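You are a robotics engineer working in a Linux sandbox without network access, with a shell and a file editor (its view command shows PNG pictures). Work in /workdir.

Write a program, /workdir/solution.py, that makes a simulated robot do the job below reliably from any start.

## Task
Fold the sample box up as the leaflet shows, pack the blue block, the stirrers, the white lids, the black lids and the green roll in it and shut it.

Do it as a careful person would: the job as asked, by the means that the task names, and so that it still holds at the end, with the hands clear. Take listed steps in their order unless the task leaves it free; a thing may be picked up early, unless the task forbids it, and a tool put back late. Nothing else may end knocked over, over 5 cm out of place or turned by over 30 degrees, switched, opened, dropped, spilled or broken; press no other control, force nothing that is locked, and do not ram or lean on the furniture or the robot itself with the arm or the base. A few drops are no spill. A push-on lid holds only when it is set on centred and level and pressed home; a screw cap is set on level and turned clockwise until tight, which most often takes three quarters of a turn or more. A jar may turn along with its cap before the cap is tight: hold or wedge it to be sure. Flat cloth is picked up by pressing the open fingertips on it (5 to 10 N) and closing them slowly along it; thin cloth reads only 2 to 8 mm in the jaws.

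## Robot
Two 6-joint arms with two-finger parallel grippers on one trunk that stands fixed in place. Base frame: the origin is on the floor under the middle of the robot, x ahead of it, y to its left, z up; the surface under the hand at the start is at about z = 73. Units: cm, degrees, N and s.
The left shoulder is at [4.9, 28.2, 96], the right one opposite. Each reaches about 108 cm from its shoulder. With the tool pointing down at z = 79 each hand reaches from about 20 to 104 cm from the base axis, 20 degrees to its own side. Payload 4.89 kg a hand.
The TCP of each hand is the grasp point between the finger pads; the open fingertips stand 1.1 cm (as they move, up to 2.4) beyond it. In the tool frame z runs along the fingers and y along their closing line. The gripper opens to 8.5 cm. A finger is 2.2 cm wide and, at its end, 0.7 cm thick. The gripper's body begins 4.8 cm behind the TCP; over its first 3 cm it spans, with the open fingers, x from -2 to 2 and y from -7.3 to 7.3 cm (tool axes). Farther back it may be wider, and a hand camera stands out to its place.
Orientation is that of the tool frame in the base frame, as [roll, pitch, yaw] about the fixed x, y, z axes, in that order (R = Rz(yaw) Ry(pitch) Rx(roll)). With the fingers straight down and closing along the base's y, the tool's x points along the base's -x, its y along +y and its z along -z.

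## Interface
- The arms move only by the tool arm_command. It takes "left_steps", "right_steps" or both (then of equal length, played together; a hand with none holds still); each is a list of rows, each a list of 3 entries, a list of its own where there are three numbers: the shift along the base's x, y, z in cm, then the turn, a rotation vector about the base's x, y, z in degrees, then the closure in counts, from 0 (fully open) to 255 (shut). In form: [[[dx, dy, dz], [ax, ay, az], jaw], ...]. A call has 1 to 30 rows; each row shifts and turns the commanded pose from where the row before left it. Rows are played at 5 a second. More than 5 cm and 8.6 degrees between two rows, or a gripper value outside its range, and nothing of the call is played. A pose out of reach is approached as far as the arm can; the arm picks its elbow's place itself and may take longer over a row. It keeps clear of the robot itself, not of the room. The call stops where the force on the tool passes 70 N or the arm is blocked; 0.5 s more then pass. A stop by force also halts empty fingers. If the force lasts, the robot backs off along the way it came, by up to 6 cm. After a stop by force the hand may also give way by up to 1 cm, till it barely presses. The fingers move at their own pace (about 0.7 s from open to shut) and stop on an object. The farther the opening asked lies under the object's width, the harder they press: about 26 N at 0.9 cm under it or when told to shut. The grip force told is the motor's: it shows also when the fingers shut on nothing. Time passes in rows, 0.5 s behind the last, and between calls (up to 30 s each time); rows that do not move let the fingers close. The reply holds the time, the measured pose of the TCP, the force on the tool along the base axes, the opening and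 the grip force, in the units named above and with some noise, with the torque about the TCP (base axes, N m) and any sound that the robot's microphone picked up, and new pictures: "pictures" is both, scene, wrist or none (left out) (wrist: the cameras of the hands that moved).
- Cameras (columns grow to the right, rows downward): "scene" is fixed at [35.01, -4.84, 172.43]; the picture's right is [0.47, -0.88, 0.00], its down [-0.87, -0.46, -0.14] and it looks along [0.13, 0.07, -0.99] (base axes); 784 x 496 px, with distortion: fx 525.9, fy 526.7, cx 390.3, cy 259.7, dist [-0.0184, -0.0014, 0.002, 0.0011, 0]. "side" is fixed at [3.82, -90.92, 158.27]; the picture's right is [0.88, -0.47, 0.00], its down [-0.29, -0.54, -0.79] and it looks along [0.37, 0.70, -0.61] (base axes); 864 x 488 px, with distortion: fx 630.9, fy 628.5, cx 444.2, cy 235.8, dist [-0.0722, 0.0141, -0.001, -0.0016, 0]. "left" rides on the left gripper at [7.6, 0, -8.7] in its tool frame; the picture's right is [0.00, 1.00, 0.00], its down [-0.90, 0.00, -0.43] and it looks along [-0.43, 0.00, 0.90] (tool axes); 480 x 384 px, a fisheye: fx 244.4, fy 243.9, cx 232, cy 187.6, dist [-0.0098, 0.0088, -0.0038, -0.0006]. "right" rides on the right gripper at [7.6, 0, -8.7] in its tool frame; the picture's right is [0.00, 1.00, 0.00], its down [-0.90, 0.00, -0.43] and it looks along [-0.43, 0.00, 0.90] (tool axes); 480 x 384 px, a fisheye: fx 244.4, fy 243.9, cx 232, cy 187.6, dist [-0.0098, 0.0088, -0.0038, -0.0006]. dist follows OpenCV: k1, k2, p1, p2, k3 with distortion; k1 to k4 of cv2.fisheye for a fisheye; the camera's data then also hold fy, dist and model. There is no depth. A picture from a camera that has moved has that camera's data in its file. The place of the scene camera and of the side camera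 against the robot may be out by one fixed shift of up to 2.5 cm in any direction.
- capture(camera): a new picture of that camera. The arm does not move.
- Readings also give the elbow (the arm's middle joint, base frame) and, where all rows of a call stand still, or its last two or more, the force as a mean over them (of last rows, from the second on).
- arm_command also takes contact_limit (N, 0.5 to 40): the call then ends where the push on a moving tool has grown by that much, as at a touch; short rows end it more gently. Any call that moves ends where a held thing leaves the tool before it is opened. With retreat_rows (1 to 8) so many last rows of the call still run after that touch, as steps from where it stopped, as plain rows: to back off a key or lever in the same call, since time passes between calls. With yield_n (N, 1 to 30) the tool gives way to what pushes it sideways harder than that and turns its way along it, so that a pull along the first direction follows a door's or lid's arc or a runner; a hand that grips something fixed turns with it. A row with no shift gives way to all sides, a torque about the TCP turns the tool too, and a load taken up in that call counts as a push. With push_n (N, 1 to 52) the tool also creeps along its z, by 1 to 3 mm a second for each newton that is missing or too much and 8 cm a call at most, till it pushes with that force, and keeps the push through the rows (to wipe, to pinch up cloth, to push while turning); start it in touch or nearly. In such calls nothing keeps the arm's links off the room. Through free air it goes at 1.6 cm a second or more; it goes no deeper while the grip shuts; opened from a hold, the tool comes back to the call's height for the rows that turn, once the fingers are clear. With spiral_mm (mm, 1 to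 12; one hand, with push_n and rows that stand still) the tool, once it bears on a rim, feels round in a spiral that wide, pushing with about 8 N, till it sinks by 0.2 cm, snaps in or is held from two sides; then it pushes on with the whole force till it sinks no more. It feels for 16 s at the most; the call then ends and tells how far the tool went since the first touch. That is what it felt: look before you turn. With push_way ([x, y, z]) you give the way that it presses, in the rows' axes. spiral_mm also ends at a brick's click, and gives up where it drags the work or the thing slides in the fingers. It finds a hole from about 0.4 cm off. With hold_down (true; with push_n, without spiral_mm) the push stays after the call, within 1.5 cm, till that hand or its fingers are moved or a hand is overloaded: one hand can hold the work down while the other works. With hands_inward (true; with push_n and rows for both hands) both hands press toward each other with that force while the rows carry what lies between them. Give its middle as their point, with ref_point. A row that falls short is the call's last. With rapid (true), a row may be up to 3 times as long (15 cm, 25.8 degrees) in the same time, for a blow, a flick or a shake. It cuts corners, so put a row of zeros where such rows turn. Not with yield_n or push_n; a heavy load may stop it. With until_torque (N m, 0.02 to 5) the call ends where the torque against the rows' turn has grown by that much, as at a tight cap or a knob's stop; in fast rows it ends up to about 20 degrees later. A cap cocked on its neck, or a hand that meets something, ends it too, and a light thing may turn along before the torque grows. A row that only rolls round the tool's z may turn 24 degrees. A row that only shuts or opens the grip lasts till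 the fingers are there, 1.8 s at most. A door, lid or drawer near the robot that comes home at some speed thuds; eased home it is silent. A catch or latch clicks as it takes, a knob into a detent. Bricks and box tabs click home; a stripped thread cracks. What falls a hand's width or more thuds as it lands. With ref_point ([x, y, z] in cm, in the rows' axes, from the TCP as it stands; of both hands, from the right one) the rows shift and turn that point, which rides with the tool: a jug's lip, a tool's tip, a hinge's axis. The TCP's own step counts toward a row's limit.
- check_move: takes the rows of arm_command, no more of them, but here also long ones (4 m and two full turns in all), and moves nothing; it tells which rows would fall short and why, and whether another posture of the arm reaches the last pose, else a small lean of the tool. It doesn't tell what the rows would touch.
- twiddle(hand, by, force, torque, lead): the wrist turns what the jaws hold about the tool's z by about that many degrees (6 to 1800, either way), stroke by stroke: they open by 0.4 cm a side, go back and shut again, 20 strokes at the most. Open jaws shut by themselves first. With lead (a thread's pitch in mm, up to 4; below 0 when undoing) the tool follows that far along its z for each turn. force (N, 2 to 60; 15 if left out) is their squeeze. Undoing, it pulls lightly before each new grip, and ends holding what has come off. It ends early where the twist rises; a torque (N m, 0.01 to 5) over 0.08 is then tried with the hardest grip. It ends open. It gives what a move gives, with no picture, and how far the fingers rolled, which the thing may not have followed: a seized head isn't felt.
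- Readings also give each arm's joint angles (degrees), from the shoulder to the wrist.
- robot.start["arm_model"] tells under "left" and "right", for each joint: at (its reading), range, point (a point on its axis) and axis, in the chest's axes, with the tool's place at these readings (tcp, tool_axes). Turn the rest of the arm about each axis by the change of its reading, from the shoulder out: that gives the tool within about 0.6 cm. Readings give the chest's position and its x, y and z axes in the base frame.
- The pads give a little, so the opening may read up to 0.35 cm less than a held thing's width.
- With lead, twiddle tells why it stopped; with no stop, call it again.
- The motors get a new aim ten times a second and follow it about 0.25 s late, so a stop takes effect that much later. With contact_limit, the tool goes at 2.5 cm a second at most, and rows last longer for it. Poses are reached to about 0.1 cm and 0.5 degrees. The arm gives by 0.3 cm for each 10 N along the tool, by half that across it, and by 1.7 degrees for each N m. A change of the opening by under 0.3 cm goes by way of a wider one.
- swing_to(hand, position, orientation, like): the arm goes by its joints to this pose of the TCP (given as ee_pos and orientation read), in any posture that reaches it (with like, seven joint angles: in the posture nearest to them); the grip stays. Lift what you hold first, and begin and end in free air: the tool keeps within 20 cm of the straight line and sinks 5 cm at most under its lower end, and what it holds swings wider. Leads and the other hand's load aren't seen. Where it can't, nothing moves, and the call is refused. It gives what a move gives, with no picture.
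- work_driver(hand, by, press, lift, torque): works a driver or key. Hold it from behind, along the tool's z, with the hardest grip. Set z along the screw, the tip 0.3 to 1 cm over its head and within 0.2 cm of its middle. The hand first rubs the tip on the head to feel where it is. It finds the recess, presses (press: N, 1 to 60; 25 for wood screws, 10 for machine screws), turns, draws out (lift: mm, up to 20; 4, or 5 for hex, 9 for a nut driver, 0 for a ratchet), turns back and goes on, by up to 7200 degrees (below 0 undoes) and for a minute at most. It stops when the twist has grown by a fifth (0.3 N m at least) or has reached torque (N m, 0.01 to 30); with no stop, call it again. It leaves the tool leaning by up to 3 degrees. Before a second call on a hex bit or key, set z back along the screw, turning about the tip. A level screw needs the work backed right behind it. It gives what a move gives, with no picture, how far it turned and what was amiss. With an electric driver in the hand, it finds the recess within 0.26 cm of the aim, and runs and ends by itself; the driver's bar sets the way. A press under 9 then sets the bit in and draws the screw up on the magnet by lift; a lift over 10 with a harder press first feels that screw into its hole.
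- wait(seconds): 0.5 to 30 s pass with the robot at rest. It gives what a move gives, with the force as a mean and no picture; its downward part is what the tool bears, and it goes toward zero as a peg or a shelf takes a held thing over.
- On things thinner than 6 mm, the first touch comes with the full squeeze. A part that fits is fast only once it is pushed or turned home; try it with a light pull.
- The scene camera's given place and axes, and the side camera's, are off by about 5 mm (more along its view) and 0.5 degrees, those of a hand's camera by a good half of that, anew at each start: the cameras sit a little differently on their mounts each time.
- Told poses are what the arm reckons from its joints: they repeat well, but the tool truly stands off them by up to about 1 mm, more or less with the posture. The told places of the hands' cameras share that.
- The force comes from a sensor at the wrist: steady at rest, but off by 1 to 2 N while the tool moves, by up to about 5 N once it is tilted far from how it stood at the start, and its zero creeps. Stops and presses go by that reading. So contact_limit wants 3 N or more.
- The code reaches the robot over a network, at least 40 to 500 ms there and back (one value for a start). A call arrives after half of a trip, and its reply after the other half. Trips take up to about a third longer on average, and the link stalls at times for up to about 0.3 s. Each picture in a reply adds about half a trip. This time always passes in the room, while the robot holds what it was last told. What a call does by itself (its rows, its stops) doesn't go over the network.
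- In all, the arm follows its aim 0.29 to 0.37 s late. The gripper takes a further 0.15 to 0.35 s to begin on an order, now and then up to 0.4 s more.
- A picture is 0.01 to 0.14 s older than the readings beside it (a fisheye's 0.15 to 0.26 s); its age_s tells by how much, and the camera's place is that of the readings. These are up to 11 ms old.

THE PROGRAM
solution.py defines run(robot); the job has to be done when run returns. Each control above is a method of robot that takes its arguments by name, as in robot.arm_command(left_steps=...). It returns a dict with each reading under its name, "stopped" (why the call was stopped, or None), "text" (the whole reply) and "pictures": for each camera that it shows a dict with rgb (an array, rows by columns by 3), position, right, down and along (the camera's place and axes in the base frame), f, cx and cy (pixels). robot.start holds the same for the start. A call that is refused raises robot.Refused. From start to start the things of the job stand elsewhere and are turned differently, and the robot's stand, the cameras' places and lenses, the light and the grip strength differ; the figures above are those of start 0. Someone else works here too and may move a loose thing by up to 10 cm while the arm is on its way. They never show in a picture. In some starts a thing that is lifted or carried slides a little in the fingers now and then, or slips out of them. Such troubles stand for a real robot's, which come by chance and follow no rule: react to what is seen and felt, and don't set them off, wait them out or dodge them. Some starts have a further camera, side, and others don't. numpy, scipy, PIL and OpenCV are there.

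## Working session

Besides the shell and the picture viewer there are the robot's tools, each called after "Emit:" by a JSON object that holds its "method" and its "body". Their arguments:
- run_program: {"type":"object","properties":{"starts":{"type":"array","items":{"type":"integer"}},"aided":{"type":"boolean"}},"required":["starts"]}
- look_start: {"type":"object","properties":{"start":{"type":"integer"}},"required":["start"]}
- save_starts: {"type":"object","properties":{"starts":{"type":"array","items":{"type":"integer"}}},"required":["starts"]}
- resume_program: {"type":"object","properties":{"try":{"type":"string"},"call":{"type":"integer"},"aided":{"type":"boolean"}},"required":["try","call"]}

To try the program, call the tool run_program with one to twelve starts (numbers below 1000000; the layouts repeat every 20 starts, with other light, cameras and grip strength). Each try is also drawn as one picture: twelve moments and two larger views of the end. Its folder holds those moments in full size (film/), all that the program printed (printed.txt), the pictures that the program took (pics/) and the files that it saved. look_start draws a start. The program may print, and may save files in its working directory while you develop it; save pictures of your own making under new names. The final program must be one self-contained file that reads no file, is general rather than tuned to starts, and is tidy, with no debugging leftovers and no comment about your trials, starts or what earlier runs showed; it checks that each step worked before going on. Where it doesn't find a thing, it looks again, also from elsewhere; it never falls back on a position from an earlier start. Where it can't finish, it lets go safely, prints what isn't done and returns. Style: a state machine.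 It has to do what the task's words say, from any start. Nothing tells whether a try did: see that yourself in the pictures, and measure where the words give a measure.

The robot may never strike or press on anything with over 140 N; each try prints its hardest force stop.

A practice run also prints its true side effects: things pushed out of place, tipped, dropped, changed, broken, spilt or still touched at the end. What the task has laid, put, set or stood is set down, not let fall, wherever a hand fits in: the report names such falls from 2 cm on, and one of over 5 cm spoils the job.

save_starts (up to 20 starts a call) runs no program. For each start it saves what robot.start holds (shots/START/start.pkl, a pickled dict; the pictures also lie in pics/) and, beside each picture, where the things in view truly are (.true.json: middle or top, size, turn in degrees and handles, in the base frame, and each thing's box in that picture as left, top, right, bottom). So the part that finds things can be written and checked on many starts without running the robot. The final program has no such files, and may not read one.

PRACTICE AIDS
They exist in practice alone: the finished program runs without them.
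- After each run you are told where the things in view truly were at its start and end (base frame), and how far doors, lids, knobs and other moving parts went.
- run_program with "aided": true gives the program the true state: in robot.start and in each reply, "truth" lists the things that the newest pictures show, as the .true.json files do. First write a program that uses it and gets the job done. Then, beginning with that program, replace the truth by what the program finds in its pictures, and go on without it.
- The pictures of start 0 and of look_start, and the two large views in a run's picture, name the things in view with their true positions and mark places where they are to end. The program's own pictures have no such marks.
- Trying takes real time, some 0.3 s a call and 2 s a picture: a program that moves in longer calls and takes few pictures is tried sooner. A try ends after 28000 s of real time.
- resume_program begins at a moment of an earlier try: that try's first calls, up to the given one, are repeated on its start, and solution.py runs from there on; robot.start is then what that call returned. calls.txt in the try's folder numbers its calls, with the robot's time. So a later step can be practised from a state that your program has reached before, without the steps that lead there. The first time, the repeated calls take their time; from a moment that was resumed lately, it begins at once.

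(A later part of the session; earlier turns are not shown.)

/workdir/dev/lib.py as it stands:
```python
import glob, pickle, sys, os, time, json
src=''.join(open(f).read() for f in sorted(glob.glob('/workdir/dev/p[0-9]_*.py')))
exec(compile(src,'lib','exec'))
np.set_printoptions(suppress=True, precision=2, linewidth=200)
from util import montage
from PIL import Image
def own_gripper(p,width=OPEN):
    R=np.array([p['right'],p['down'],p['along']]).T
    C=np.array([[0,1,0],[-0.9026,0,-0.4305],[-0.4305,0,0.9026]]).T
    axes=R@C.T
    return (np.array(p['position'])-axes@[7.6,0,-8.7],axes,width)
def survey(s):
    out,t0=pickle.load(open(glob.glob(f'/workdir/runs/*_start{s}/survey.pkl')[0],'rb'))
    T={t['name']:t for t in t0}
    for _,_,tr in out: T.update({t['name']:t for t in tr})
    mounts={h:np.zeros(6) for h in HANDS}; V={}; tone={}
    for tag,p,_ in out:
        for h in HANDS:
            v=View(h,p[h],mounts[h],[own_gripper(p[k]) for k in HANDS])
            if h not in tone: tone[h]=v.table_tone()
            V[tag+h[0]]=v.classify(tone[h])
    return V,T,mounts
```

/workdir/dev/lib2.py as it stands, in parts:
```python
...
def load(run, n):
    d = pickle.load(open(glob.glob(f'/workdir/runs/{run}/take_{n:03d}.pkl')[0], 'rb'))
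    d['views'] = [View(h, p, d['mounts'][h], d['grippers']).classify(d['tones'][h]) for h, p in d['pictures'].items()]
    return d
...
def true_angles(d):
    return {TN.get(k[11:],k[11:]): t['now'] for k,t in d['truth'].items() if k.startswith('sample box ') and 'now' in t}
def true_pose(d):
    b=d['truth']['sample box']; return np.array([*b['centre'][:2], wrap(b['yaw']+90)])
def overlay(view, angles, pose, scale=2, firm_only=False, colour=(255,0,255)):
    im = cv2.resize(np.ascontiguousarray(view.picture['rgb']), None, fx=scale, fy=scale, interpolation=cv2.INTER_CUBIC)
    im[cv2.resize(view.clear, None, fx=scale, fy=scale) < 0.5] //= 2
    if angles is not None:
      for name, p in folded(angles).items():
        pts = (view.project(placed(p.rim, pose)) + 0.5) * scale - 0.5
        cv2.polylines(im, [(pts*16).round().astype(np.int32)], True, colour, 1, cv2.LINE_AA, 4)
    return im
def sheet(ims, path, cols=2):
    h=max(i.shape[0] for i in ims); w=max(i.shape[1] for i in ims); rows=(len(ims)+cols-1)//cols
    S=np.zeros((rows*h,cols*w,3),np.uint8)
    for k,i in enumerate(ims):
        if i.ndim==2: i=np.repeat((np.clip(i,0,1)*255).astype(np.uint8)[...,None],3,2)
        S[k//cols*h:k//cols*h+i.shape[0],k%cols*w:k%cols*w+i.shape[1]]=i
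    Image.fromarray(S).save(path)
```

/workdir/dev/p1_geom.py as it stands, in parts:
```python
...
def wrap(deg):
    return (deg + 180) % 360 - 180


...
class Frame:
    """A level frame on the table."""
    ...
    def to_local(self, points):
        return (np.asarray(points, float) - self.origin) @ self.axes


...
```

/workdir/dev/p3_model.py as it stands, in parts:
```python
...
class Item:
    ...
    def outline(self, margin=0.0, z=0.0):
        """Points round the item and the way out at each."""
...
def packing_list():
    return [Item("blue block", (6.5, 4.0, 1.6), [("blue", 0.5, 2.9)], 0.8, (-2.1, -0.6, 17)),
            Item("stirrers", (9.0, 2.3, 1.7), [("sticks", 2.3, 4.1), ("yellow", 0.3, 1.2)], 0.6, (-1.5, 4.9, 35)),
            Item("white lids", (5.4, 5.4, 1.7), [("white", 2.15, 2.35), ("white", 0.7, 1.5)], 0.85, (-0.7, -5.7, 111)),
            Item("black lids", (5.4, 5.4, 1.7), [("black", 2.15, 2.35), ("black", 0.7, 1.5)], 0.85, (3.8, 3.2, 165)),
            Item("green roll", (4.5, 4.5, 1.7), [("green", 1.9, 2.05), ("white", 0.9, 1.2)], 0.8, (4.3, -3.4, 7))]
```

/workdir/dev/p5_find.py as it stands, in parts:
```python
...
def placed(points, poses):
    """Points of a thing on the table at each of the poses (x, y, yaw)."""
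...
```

View /workdir/pics/a.png

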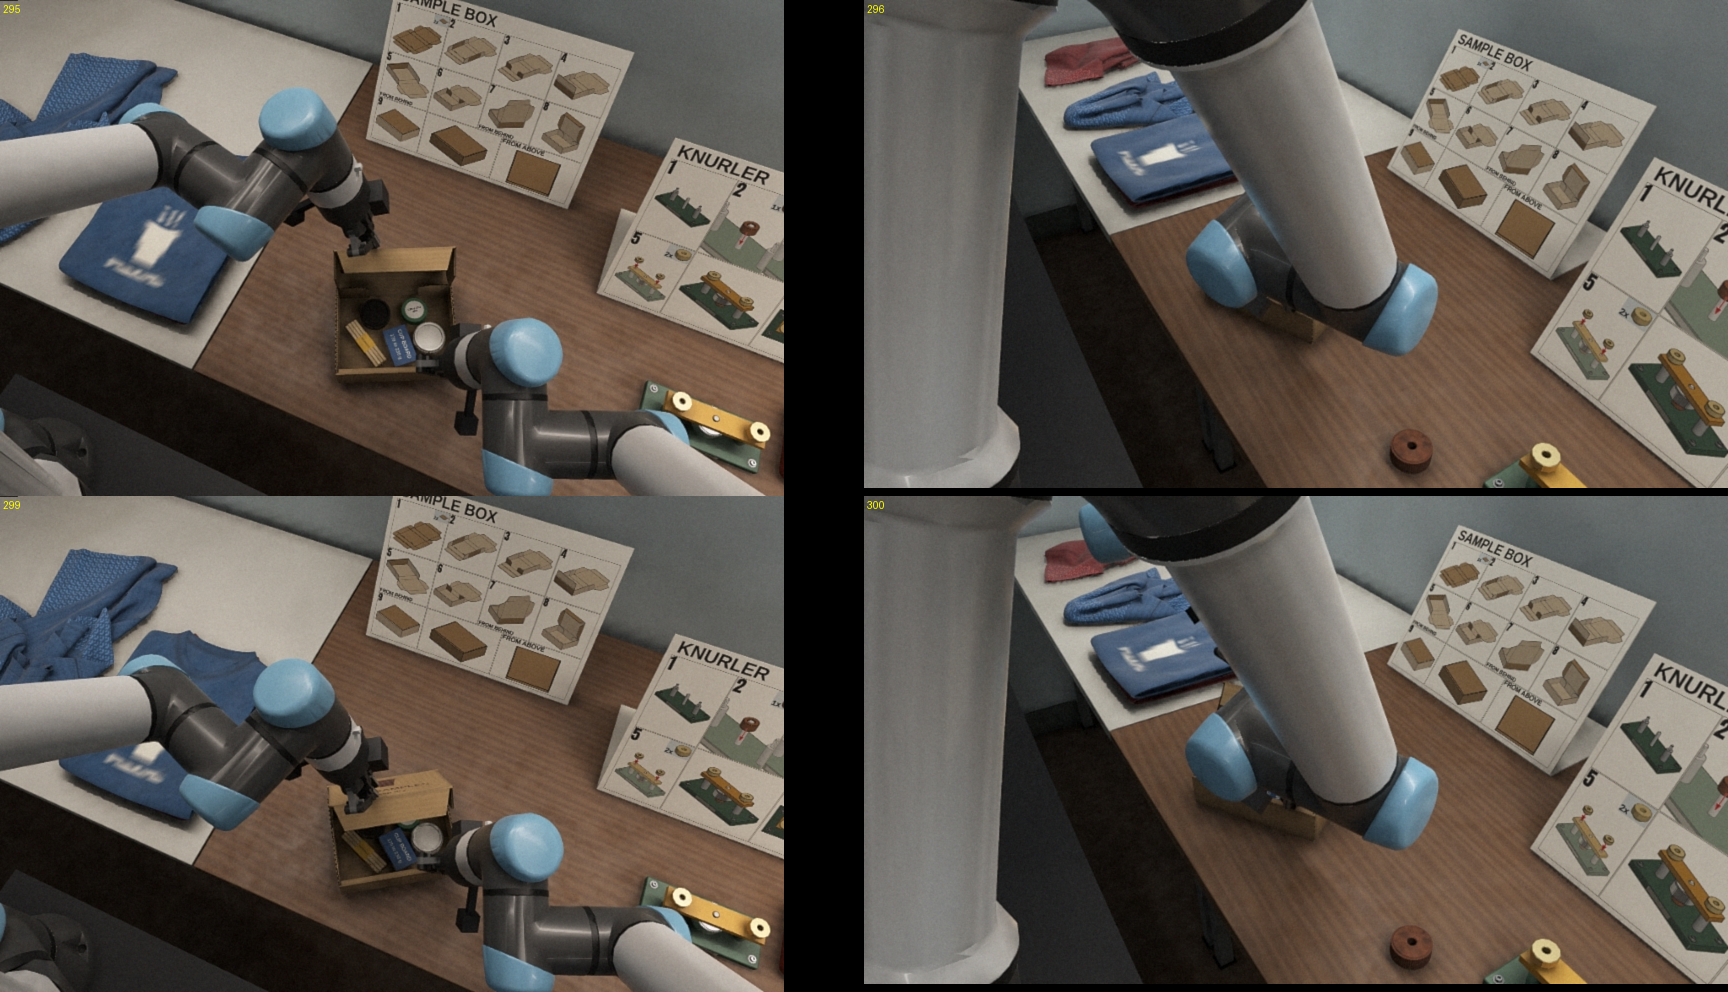

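```bash
cd /workdir && ./S 037_start19 336 339 'spot' | cut -c1-150; echo; ./S 037_start2 337 339 'spot' | cut -c1-150; cat > dev/t11.py <<'EOF'
import sys; sys.path.insert(0,'/workdir/dev')
from lib2 import *
run=sys.argv[1]; ims=[]
for n in sys.argv[2:]:
    d=load(run,int(n))
    for v in d['views']:
        ims.append(overlay(v, true_angles(d), true_pose(d), 1)); ims.append(v.maps['card'])
sheet(ims,'/workdir/pics/a.png',4)
EOF
./B +e12; python3 dev/t11.py 037_start19 338; ls runs/037_start19/take* | tail -3
```

```text
  [336] t=692.0 | L 5.03,7.54,16.15 F-0,-1,0 | R 5.03,-7.46,15.83 F-0,0,-0 
  [337] SEE left RS=90 LS=90 FW=89 WT=93 IW=86 BW=87 LID=93 FLAP=86 RW=93 LW=90
  [338] SEE right RS=90 LS=90 FW=89 WT=93 IW=86 BW=87 LID=93 FLAP=86 RW=93 LW=90
    fit T [47.8  -1.64 21.05] share 0.58 err [-0.1  -0.04  0.05] RW=92 LW=92
    fit T [47.78 -1.64 21.05] share 0.43 err [-0.12 -0.04  0.05] BW=10 RW=92 LW=92 FLAP=73
    fit T [47.78 -1.64 21.05] share 0.51 err [-0.12 -0.04  0.05] BW=36 LID=30 RW=92 LW=92 FLAP=73
    crease LID 6..6
    fit T [47.79 -1.63 21.12] share 0.76 err [-0.11 -0.03  0.12] LID=6 RW=92 LW=92
    fit T [47.77 -1.63 21.09] share 0.42 err [-0.13 -0.03  0.09] BW=10 RW=92 LW=92 FLAP=73
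    fit T [47.78 -1.64 21.09] share 0.50 err [-0.12 -0.04  0.09] BW=36 LID=30 RW=92 LW=92 FLAP=73
    crease BW 80..90
    crease LID 20..120
    fit T [47.77 -1.64 21.13] share 0.78 err [-0.13 -0.04  0.13] BW=86 LID=30 RW=92 LW=92 FLAP=73
== FOLD shut the lid (after call 338, cpu 20)
  [339] t=697.9 | L 7.70,3.05,22.02 F0,-0,-0 w0.00 g25 | R -7.59,-5.98,7.56 F0,0,-1 w0.00 g33 

  [337] t=676.1 | L 5.00,7.41,16.06 F-0,1,-1 | R 4.96,-7.57,15.78 F0,-0,0 
  [338] SEE left box[53.4, 3.4, 73.1] yaw-3.0 RS=90 LS=90 FW=89 WT=84 IW=95 BW=87 LID=94 FLAP=86 RW=91 LW=89
  [339] SEE right box[53.4, 3.4, 73.1] yaw-3.0 RS=90 LS=90 FW=89 WT=84 IW=95 BW=87 LID=94 FLAP=86 RW=91 LW=89
    fit T [53.69  3.35 -2.85] share 0.68 err [ 0.29 -0.05  0.15] RW=92 LW=92
    fit T [53.38  3.41 -2.92] share 0.42 err [-0.02  0.01  0.08] BW=14 RW=92 LW=92 FLAP=72
    fit T [53.38  3.41 -2.92] share 0.49 err [-0.02  0.01  0.08] BW=36 LID=30 RW=92 LW=92 FLAP=72
    crease LID 8..116
    fit T [53.75  3.35 -2.82] share 0.73 err [ 0.35 -0.05  0.18] RW=92 LW=92
== FINISH  (after call 339, cpu 19)
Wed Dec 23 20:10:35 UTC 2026
runs/037_start19/take_305.pkl
runs/037_start19/take_338.pkl
runs/037_start19/take_371.pkl
```

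View /workdir/pics/a.png

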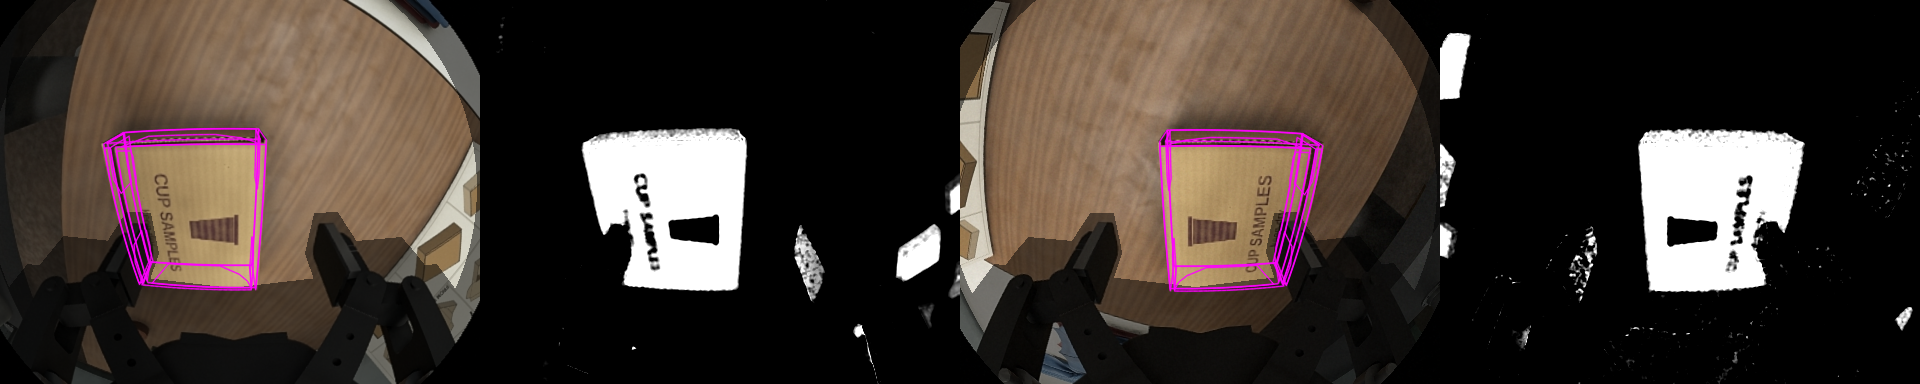

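```bash
cd /workdir && grep -n "==\|!!\|SEE right" runs/037_start18/log.txt | grep -v "SURVEY\|RECOVER\|no free" | sed 's/ tilt0.*//; s/(after call/(/; s/, cpu.*/)/' | awk '{ if ($0 ~ /SEE/) { b=$0; sub(/.*box/,"box",b); if (b!=last) print $0; last=b } else if ($0 !~ /CHECK/) print }' | cut -c1-110 | head -70; python3 dev/t11.py 037_start18 3
```

```text
4:  [3] SEE right box[46.4, -3.5, 73.1] yaw3.0
15:== CLEAR_WAY fold the right side up ( 6)
30:== CLEAR_WAY fold the right side up ( 15)
45:== CLEAR_WAY fold the right side up ( 24)
60:== CLEAR_WAY fold the right side up ( 33)
75:== FOLD fold the right side up ( 42)
89:  [54] SEE right box[46.5, -3.4, 73.1] yaw3.0
94:== CLEAR_WAY fold the left side up ( 54)
109:== CLEAR_WAY fold the left side up ( 63)
124:== CLEAR_WAY fold the left side up ( 72)
139:== CLEAR_WAY fold the left side up ( 81)
154:== FOLD fold the left side up ( 90)
168:  [102] SEE right box[46.5, -3.5, 73.2] yaw3.0
173:== CLEAR_WAY fold the left front ear in ( 102)
188:== CLEAR_WAY fold the left front ear in ( 111)
203:== CLEAR_WAY fold the left front ear in ( 120)
218:== CLEAR_WAY fold the left front ear in ( 129)
233:== FOLD fold the left front ear in ( 138)
244:  [147] SEE right box[46.5, -3.5, 73.1] yaw3.0
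249:== CLEAR_WAY fold the right front ear in ( 147)
264:== CLEAR_WAY fold the right front ear in ( 156)
279:== CLEAR_WAY fold the right front ear in ( 165)
294:== CLEAR_WAY fold the right front ear in ( 174)
309:== FOLD fold the right front ear in ( 183)
325:== CLEAR_WAY lift the front wall ( 192)
340:== CLEAR_WAY lift the front wall ( 201)
355:== CLEAR_WAY lift the front wall ( 210)
370:== CLEAR_WAY lift the front wall ( 219)
385:== FOLD lift the front wall ( 228)
399:  [240] SEE right box[46.6, -3.7, 73.1] yaw4.0
404:== CLEAR_WAY roll the front wall over ( 240)
420:  [255] SEE right box[46.6, -4.2, 73.1] yaw4.0
422:== FOLD roll the front wall over ( 255)
439:  [270] SEE right box[46.9, -4.2, 73.1] yaw4.0
445:== FOLD fold the right back ear in ( 270)
449:  [274] SEE right box[46.8, -4.2, 73.1] yaw4.0
456:  [279] SEE right box[46.8, -4.1, 73.1] yaw4.0
461:== FOLD fold the left back ear in ( 279)
472:  [288] SEE right box[46.7, -4.2, 73.1] yaw4.0
477:== MAKE_ROOM lift the back wall ( 288)
488:  [298] SEE right box[44.1, -4.3, 73.2] yaw4.0
490:== CLEAR_WAY lift the back wall ( 298)
506:  [313] SEE right box[44.1, -4.3, 73.1] yaw4.0
508:== FOLD lift the back wall ( 313)
522:  [325] SEE right box[44.3, -4.2, 73.1] yaw5.0
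527:== FOLD raise the back wall ( 325)
538:  [334] SEE right box[44.1, -4.2, 73.1] yaw5.0
544:== FOLD fold the right wing up ( 334)
548:  [338] SEE right box[44.2, -4.2, 73.1] yaw5.0
559:  [347] SEE right box[44.3, -4.2, 73.1] yaw6.0
564:== FOLD fold the left wing up ( 347)
579:  [360] SEE right box[44.4, -4.2, 73.1] yaw5.0
584:== FOLD fold the lid's flap up ( 360)
605:== PACK pack the blue block ( 374)
614:!! Failed the fingers met something beside the blue block
621:  [386] SEE right box[46.4, -8.9, 73.1] yaw11.0
632:== PACK pack the blue block ( 392)
658:== PACK pack the stirrers ( 413)
685:== PACK pack the white lids ( 434)
713:== PACK pack the black lids ( 455)
733:  [473] SEE right box[46.4, -8.8, 73.1] yaw11.0
742:== PACK pack the green roll ( 476)
762:  [494] SEE right box[46.4, -8.9, 73.1] yaw11.0
772:== FOLD lift the lid ( 497)
776:  [501] SEE right box[46.3, -8.7, 73.1] yaw11.0
787:  [510] SEE right box[46.3, -8.8, 73.1] yaw11.0
792:== FOLD shut the lid ( 510)
826:  [543] SEE right box[46.3, -8.9, 73.1] yaw10.0
832:== FINISH  ( 543)
834:== END t=1058.1 calls 544 cpu 27
```

View /workdir/runs/037_start18/film.png

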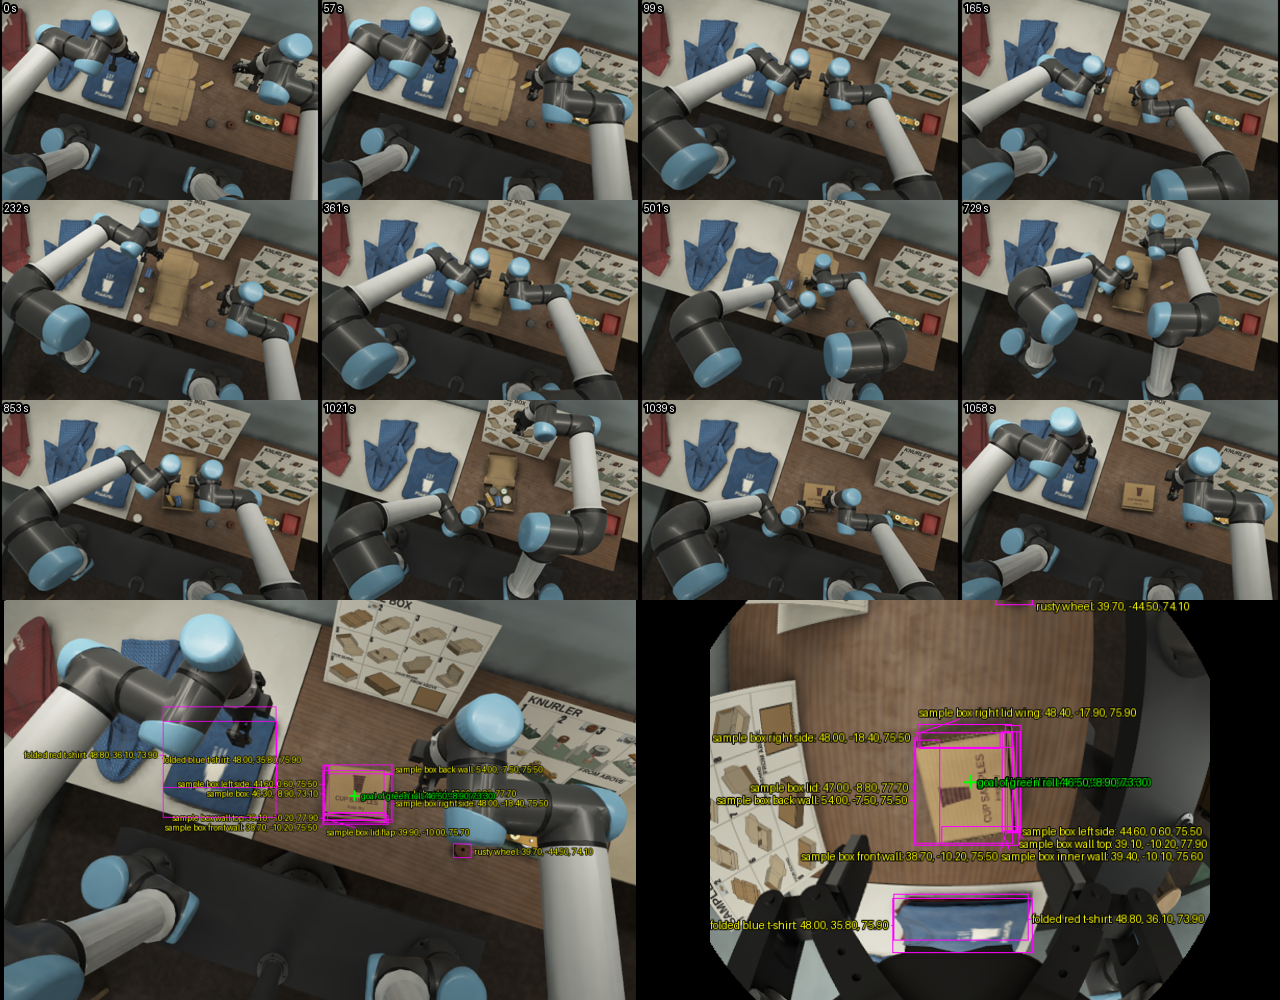

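```bash
cd /workdir && ./S 037_start18 240 255 'fit\|crease' | cut -c1-130;  ./S 037_start18 298 313 'fit\|crease' | cut -c1-130; ./S 037_start18 374 402 'fit\|crease' | cut -c1-150; python3 dev/t11.py 037_start18 3 377
```

```text
  [240] SEE right box[46.6, -3.7, 73.1] yaw4.0 RS=81 LS=80 RFE=84 LFE=83 RBE=-32 LBE=-32 FW=24
== CLEAR_WAY roll the front wall over (after call 240, cpu 14)
  [241] t=451.4 | R 0.03,-26.00,19.03 F0,-0,-1 
  [242] check ok
  [243] t=455.7 | L 15.15,15.90,8.98 F1,-0,1 
  [244] SEE left box[46.6, -3.7, 73.1] yaw4.0 RS=81 LS=80 RBE=-32 LBE=-32
    spot blue block r1.8 seen [56.13 13.48 -2.54] err [0.03 0.08] -1
  [245] check ok
  [246] t=459.4 | L 10.45,16.46,3.04 F1,1,1 w4.93 
  [247] t=461.2 cl | L 10.46,16.46,0.56 F-0,1,1 w4.93 
  [248] t=463.0 | L 10.44,16.44,0.70 F-0,1,0 w4.00 g25 
  [249] t=464.3 | L 10.40,16.46,3.30 F0,0,0 w4.00 g26 
  [250] t=465.9 | L 3.22,13.85,3.26 F0,1,0 w4.00 g26 
  [251] t=468.0 cl | L 3.30,13.83,1.03 F-0,1,0 w4.00 g25 stopped in row 1 (left hand): TOUCH
  [252] t=470.6 | L 3.26,13.96,8.49 F0,1,1 w4.68 
  [253] t=474.6 | L 5.01,7.52,15.99 F0,-0,1 | R 5.01,-7.43,15.94 F0,-0,-0 
  [254] SEE left box[46.6, -4.2, 73.1] yaw4.0 RS=81 LS=81 RFE=84 LFE=83 RBE=-32 LBE=-32 FW=24
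  [255] SEE right box[46.6, -4.2, 73.1] yaw4.0 RS=81 LS=81 RFE=84 LFE=83 RBE=-32 LBE=-32 FW=24
== FOLD roll the front wall over (after call 255, cpu 15)
  [298] SEE right box[44.1, -4.3, 73.2] yaw4.0 LS=89 RBE=90 LBE=92
== CLEAR_WAY lift the back wall (after call 298, cpu 17)
  [299] t=584.3 | R 0.03,-26.08,19.01 F1,-1,-0 
  [300] check ok
  [301] t=588.6 | L 10.46,13.86,9.05 F1,0,0 
  [302] SEE left box[44.1, -4.3, 73.2] yaw4.0 LS=89 LFE=90 RBE=90 LBE=92 WT=81 IW=98
    spot blue block r1.8 seen [48.78 10.6  -1.89] err [-0.32  0.1 ] 0
  [303] check ok
  [304] t=591.4 | L 5.64,14.53,3.06 F0,0,2 w4.93 
  [305] t=593.2 cl | L 5.69,14.53,0.58 F1,1,3 w4.93 
  [306] t=595.0 | L 5.69,14.51,0.62 F1,0,0 w4.00 g25 
  [307] t=596.2 | L 5.67,14.52,3.17 F1,0,-0 w4.00 g26 
  [308] t=597.5 | L 2.63,13.70,3.26 F2,0,0 w4.00 g26 
  [309] t=599.5 cl | L 2.65,13.68,1.10 F1,-1,2 w4.00 g26 stopped in row 1 (left hand): TOUCH
  [310] t=602.1 | L 2.51,13.79,8.45 F1,1,0 w4.68 
  [311] t=606.2 | L 19.98,7.57,15.93 F1,-0,1 | R 19.94,-7.45,15.95 F-0,-0,-1 
  [312] SEE left box[44.1, -4.3, 73.1] yaw4.0 LS=89 RBE=90 LBE=92
  [313] SEE right box[44.1, -4.3, 73.1] yaw4.0 LS=89 RBE=90 LBE=92
== FOLD lift the back wall (after call 313, cpu 18)
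  [374] SEE right box[44.4, -4.2, 73.1] yaw5.0 LS=90 RBE=90 LBE=89 BW=3 FLAP=73 RW=92 LW=93
== PACK pack the blue block (after call 374, cpu 22)
  [375] t=752.1 | R -0.08,-25.99,18.94 F-0,-0,0 
  [376] check ok
  [377] t=756.5 | L 7.32,12.85,9.00 F1,-0,1 
  [378] SEE left box[44.4, -4.2, 73.1] yaw5.0 LS=90 LFE=90 LBE=89 FW=89 WT=84 IW=95 BW=3 LW=93
    spot blue block r1.8 seen [46.1   9.73 -1.77] err [0.1  0.13] 0
  [379] check ok
  [380] t=759.4 | L 2.87,13.64,3.29 F-1,1,6 w6.75 
  [381] t=761.1 cl | L 2.87,13.59,1.89 F1,-0,2 w6.75 stopped in row 1 (left hand): TOUCH
!! Failed the fingers met something beside the blue block
== RECOVER pack the blue block (after call 381, cpu 22)
  [382] t=764.0 | L 2.85,13.63,16.03 F1,0,1 
  [383] t=766.0 | R -0.06,-25.96,18.96 F0,-1,-0 
== SURVEY pack the blue block (after call 383, cpu 22)
  [384] t=769.9 | L 7.60,22.68,34.02 F1,-1,1 | R 4.28,-15.23,34.05 F0,-1,-1 
  [385] SEE left box[46.4, -8.9, 73.1] yaw11.0 RS=89 RFE=90 RBE=90 FW=89 WT=84 IW=95 BW=9 RW=92
  [386] SEE right box[46.4, -8.9, 73.1] yaw11.0 RS=89 RFE=90 RBE=90 FW=89 WT=84 IW=95 BW=9 RW=92
== CHECK_PACK pack the blue block (after call 386, cpu 23)
  [387] t=773.5 | L 5.04,7.58,16.01 F1,-0,1 | R 5.01,-7.53,16.07 F0,-1,0 
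  [388] SEE left box[46.4, -8.9, 73.1] yaw11.0 RBE=90 LBE=89 WT=84 BW=9 LW=92
  [389] SEE right box[46.4, -8.9, 73.1] yaw11.0 RBE=90 LBE=89 WT=84 BW=9 LW=92
  [390] t=776.7 | R -0.07,-26.04,19.04 F-0,-1,-0 
  [391] t=781.0 | L 5.40,0.02,10.02 F1,-0,2 
  [392] SEE left box[46.4, -8.9, 73.1] yaw11.0 RS=89 LS=91 LFE=90 RBE=90 LBE=89 FW=89 WT=84 IW=95 BW=9
    spot blue block r8 NOT SEEN [46.08  9.55 -2.43] 
== PACK pack the blue block (after call 392, cpu 23)
  [393] t=782.6 | R -0.03,-26.01,19.03 F-0,-1,-0 
  [394] check ok
  [395] t=785.8 | L 7.56,17.08,9.05 F0,-0,1 
  [396] SEE left box[46.4, -8.9, 73.1] yaw11.0 RS=89 LS=91 LFE=90 LBE=89 WT=84 IW=95 BW=9 LW=92
    spot blue block r1.8 seen [46.09  9.71 -2.  ] err [0.09 0.11] -0
  [397] check ok
  [398] t=788.5 | L 3.08,18.14,2.97 F1,-0,1 w4.93 
  [399] t=790.4 cl | L 3.04,18.16,0.49 F1,0,1 w4.93 
  [400] t=792.2 | L 3.09,18.16,0.56 F1,-0,1 w4.00 g26 
  [401] t=793.5 | L 3.06,18.16,3.17 F1,0,0 w4.00 g26 
  [402] t=794.5 | L 3.12,17.50,3.15 F0,0,1 w4.00 g26 Traceback (most recent call last):
  File "/workdir/dev/t11.py", line 5, in <module>
    d=load(run,int(n))
  File "/workdir/dev/lib2.py", line 3, in load
    d = pickle.load(open(glob.glob(f'/workdir/runs/{run}/take_{n:03d}.pkl')[0], 'rb'))
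                         ~~~~~~~~~~~~~~~~~~~~~~~~~~~~~~~~~~~~~~~~~~~~~~~~~~^^^
IndexError: list index out of range
```

View /workdir/pics/a.png

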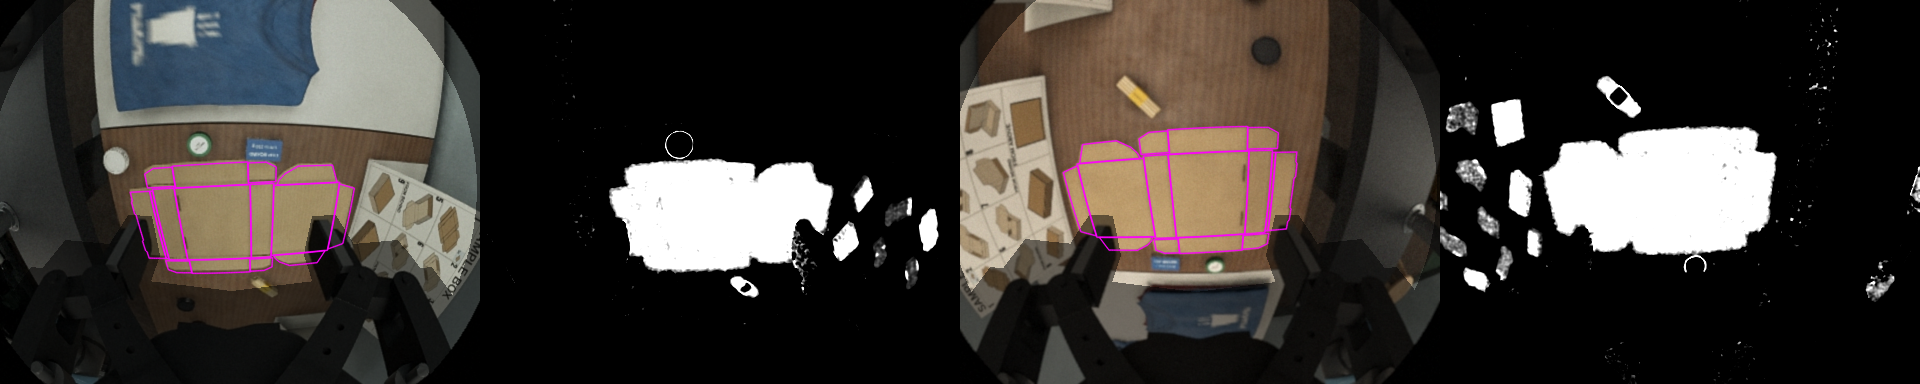

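```bash
cd /workdir && grep -h "r12 seen\|r12 NOT\|r42" runs/02[6-9]*/log.txt runs/037*/log.txt | grep -v "r42 seen" | head; ./S 037_start16 6 40 'fit\|crease' | cut -c1-150 | head -40
```

```text
    spot white lids r12 NOT SEEN [36.09 24.65  0.  ] 
    spot black lids r12 NOT SEEN [ 61.15 -14.75   0.  ] 
    spot black lids r12 NOT SEEN [ 61.15 -14.75   0.  ] 
    spot black lids r12 NOT SEEN [ 61.15 -14.75   0.  ] 
    spot black lids r12 NOT SEEN [ 61.15 -14.75   0.  ] 
    spot black lids r12 NOT SEEN [ 61.15 -14.75   0.  ] 
    spot black lids r12 NOT SEEN [ 61.15 -14.75   0.  ] 
    spot black lids r12 NOT SEEN [ 61.15 -14.75   0.  ] 
    spot black lids r12 NOT SEEN [ 61.2  -14.77   0.  ] 
    spot black lids r12 NOT SEEN [ 61.19 -14.77   0.  ] 
  [6] SEE right box[46.9, 10.2, 73.1] yaw28.0
    spot blue block r42 seen [ 77.54  31.64 -23.96] err [-0.06  0.04] 0
    spot stirrers r42 seen [ 41.63 -14.19 -94.6 ] err [-0.07  0.01] 0
    spot white lids r42 seen [37.08 29.   -0.  ] err [ 0.08 -0.1 ]
    spot black lids r42 seen [ 61.18 -14.77   0.  ] err [-0.12 -0.17]
    spot green roll r42 seen [57.39 33.15  0.  ] err [ 0.19 -0.05]
== CLEAR_WAY fold the right side up (after call 6, cpu 2)
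  [7] t=13.7 | R -0.05,-26.01,19.00 F0,0,-0 
  [8] check ok
  [9] t=17.1 | L 39.93,1.25,9.02 F-0,0,0 
  [10] SEE left box[46.9, 10.2, 73.1] yaw28.0
    spot blue block r1.8 seen [ 77.55  31.55 -23.64] err [-0.05 -0.05] 0
  [11] check ok
  [12] t=19.2 | L 37.13,4.52,2.92 F-0,0,0 w6.43 
  [13] t=20.9 cl | L 37.07,4.55,0.47 F-0,-0,-0 w6.43 
  [14] t=22.6 | L 37.10,4.56,0.55 F0,-0,-1 w4.00 g25 
  [15] t=23.7 | L 37.07,4.56,3.20 F0,0,-1 w4.00 g24 
  [16] t=24.6 | L 39.29,4.48,3.21 F-1,0,0 w3.88 
  [17] t=25.8 cl | L 39.28,4.50,2.49 F-0,0,-0 w3.04 stopped in row 1 (left hand): the held thing left the tool
!! Failed stopped in row 1 (left hand): the held thing left the tool
== RECOVER fold the right side up (after call 17, cpu 2)
  [18] t=28.5 | L 39.19,4.53,15.99 F-0,0,1 w6.04 
  [19] t=30.4 | R -0.02,-26.00,19.01 F-0,-0,0 
== SURVEY fold the right side up (after call 19, cpu 3)
  [20] t=33.5 | L 6.84,6.39,33.95 F-0,-0,0 | R -10.93,-27.20,34.01 F1,-0,-0 
  [21] SEE left box[46.9, 10.2, 73.1] yaw28.0
  [22] SEE right box[46.9, 10.2, 73.1] yaw28.0
== CLEAR_WAY fold the right side up (after call 22, cpu 3)
  [23] t=35.6 | R -0.05,-26.00,19.01 F-0,-0,-0 
  [24] check ok
  [25] t=39.9 | L 23.53,13.26,9.03 F-0,0,-0 
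  [26] SEE left box[46.9, 10.2, 73.1] yaw28.0
    spot green roll r1.8 seen [57.19 33.15 -0.  ] err [-0.01 -0.05]
  [27] check ok
  [28] t=42.1 | L 19.72,15.53,3.07 F0,-0,0 w6.92 
  [29] t=43.8 cl | L 19.72,15.52,0.55 F0,0,0 w6.92 
  [30] t=46.2 | L 19.78,15.49,0.67 F-0,-0,-0 w4.44 g27 
  [31] t=47.3 | L 19.75,15.53,3.23 F-0,-0,-0 w4.44 g27 
  [32] t=48.6 | L 14.46,18.33,3.25 F0,1,-0 w4.44 g27 
  [33] t=50.7 cl | L 14.43,18.32,0.66 F-0,-0,-0 w4.44 g28 stopped in row 1 (left hand): TOUCH
```

```bash
cd /workdir && cat > dev/t12.py <<'EOF'
import sys, json; sys.path.insert(0,'/workdir/dev')
from lib2 import *
names=['blue block','stirrers','white lids','black lids','green roll']
for s in range(20):
    T={}
    for f in glob.glob(f'/workdir/shots/{s}/**/*.true.json', recursive=True):
        j=json.load(open(f)); j=j if isinstance(j,list) else j.get('things',j)
        for t in j: T[t['name']]=t
    b=T['sample box']; F=Frame(*b['centre'][:2],73,wrap(b['yaw']+90)); o=f"{s:2d} ({F.origin[0]:.0f},{F.origin[1]:.0f},{F.yaw:.0f}) "
    for it in packing_list():
        t=T.get(it.name)
        if not t: o+=f' {it.name[:5]} ?'; continue
        p=F.to_local(placed(it.outline()[0],[*t['centre'][:2],t['yaw']]))
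        k=abs(p[:,1]).argmin()
        if abs(p[k,1])<19: o+=f" | {it.name[:5]} u{p[:,0].min():.1f}..{p[:,0].max():.1f} v{p[k,1]:.1f}"
    print(o)
EOF
python3 dev/t12.py
```

```text
 0 (42,-6,-12)  | blue  u17.2..23.0 v18.6 | stirr u-2.2..0.4 v-17.7 | black u9.5..14.9 v-18.5
 1 (39,1,3)  | stirr u-17.1..-14.7 v-16.0 | green u3.4..7.9 v17.7
 2 (53,3,-5)  | blue  u13.3..20.3 v15.5 | stirr u-12.3..-3.1 v-16.8 | white u-12.3..-6.9 v16.4 | green u5.1..9.6 v14.6
 3 (47,-6,-15)  | blue  u11.9..19.3 v16.0 | white u-20.9..-15.5 v11.9 | green u-11.2..-6.7 v16.7
 4 (42,1,1)  | blue  u16.3..23.7 v17.3 | stirr u-19.4..-10.8 v-18.0 | white u-18.0..-12.6 v18.5 | green u-2.4..2.1 v17.8
 5 (56,3,13)  | blue  u17.3..24.4 v16.9 | white u-15.6..-10.2 v18.4 | green u6.4..10.9 v18.4
 6 (54,-4,6)  | blue  u16.7..24.1 v17.8 | stirr u-13.2..-10.4 v-15.7 | green u4.0..8.5 v18.4
 7 (66,-1,179)  | blue  u-5.3..1.7 v-18.1 | white u20.1..25.5 v-18.3 | green u12.2..16.7 v-18.0
 8 (42,1,0)  | blue  u8.3..15.7 v16.7 | white u-11.5..-6.1 v16.6 | green u0.3..4.7 v18.5
 9 (52,-3,1)  | blue  u21.1..26.9 v18.7 | stirr u-15.4..-11.7 v-16.6 | black u4.5..9.9 v-18.1 | green u10.3..14.8 v17.6
10 (39,6,1)  | blue  u21.7..28.8 v16.5 | white u-14.1..-8.7 v17.9 | green u-3.7..0.8 v18.6
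11 (46,4,0)  | white u4.2..9.6 v18.1
12 (45,2,-10)  | stirr u1.7..9.1 v-16.7 | white u-5.8..-0.4 v18.3 | green u4.4..8.9 v18.8
13 (54,6,-34)  | stirr u0.5..8.8 v-15.6 | white u-20.8..-15.4 v9.2
14 (45,2,2)  | blue  u7.4..14.6 v16.9 | white u-5.0..0.4 v17.7 | black u2.9..8.3 v-17.9 | green u-17.5..-13.0 v16.6
15 (47,4,27)  | blue  u9.9..17.3 v14.8 | stirr u-21.8..-16.4 v-13.6 | white u0.9..6.3 v17.5
16 (47,10,28)  | blue  u33.7..40.6 v0.8 | stirr u-19.4..-12.7 v-14.8 | white u-2.6..2.8 v18.6 | green u17.6..22.1 v13.2
17 (40,11,0)  | blue  u14.1..21.5 v15.8 | stirr u-14.3..-8.1 v-18.3 | white u-12.2..-6.8 v17.7 | green u-1.6..2.8 v17.2
18 (46,-4,3)  | blue  u7.2..14.0 v14.1 | stirr u8.0..15.4 v-17.0 | white u-21.5..-16.1 v13.3 | green u-3.4..1.1 v15.7
19 (47,-2,23)  | blue  u23.6..31.0 v10.9 | stirr u-23.3..-20.5 v-12.8
```

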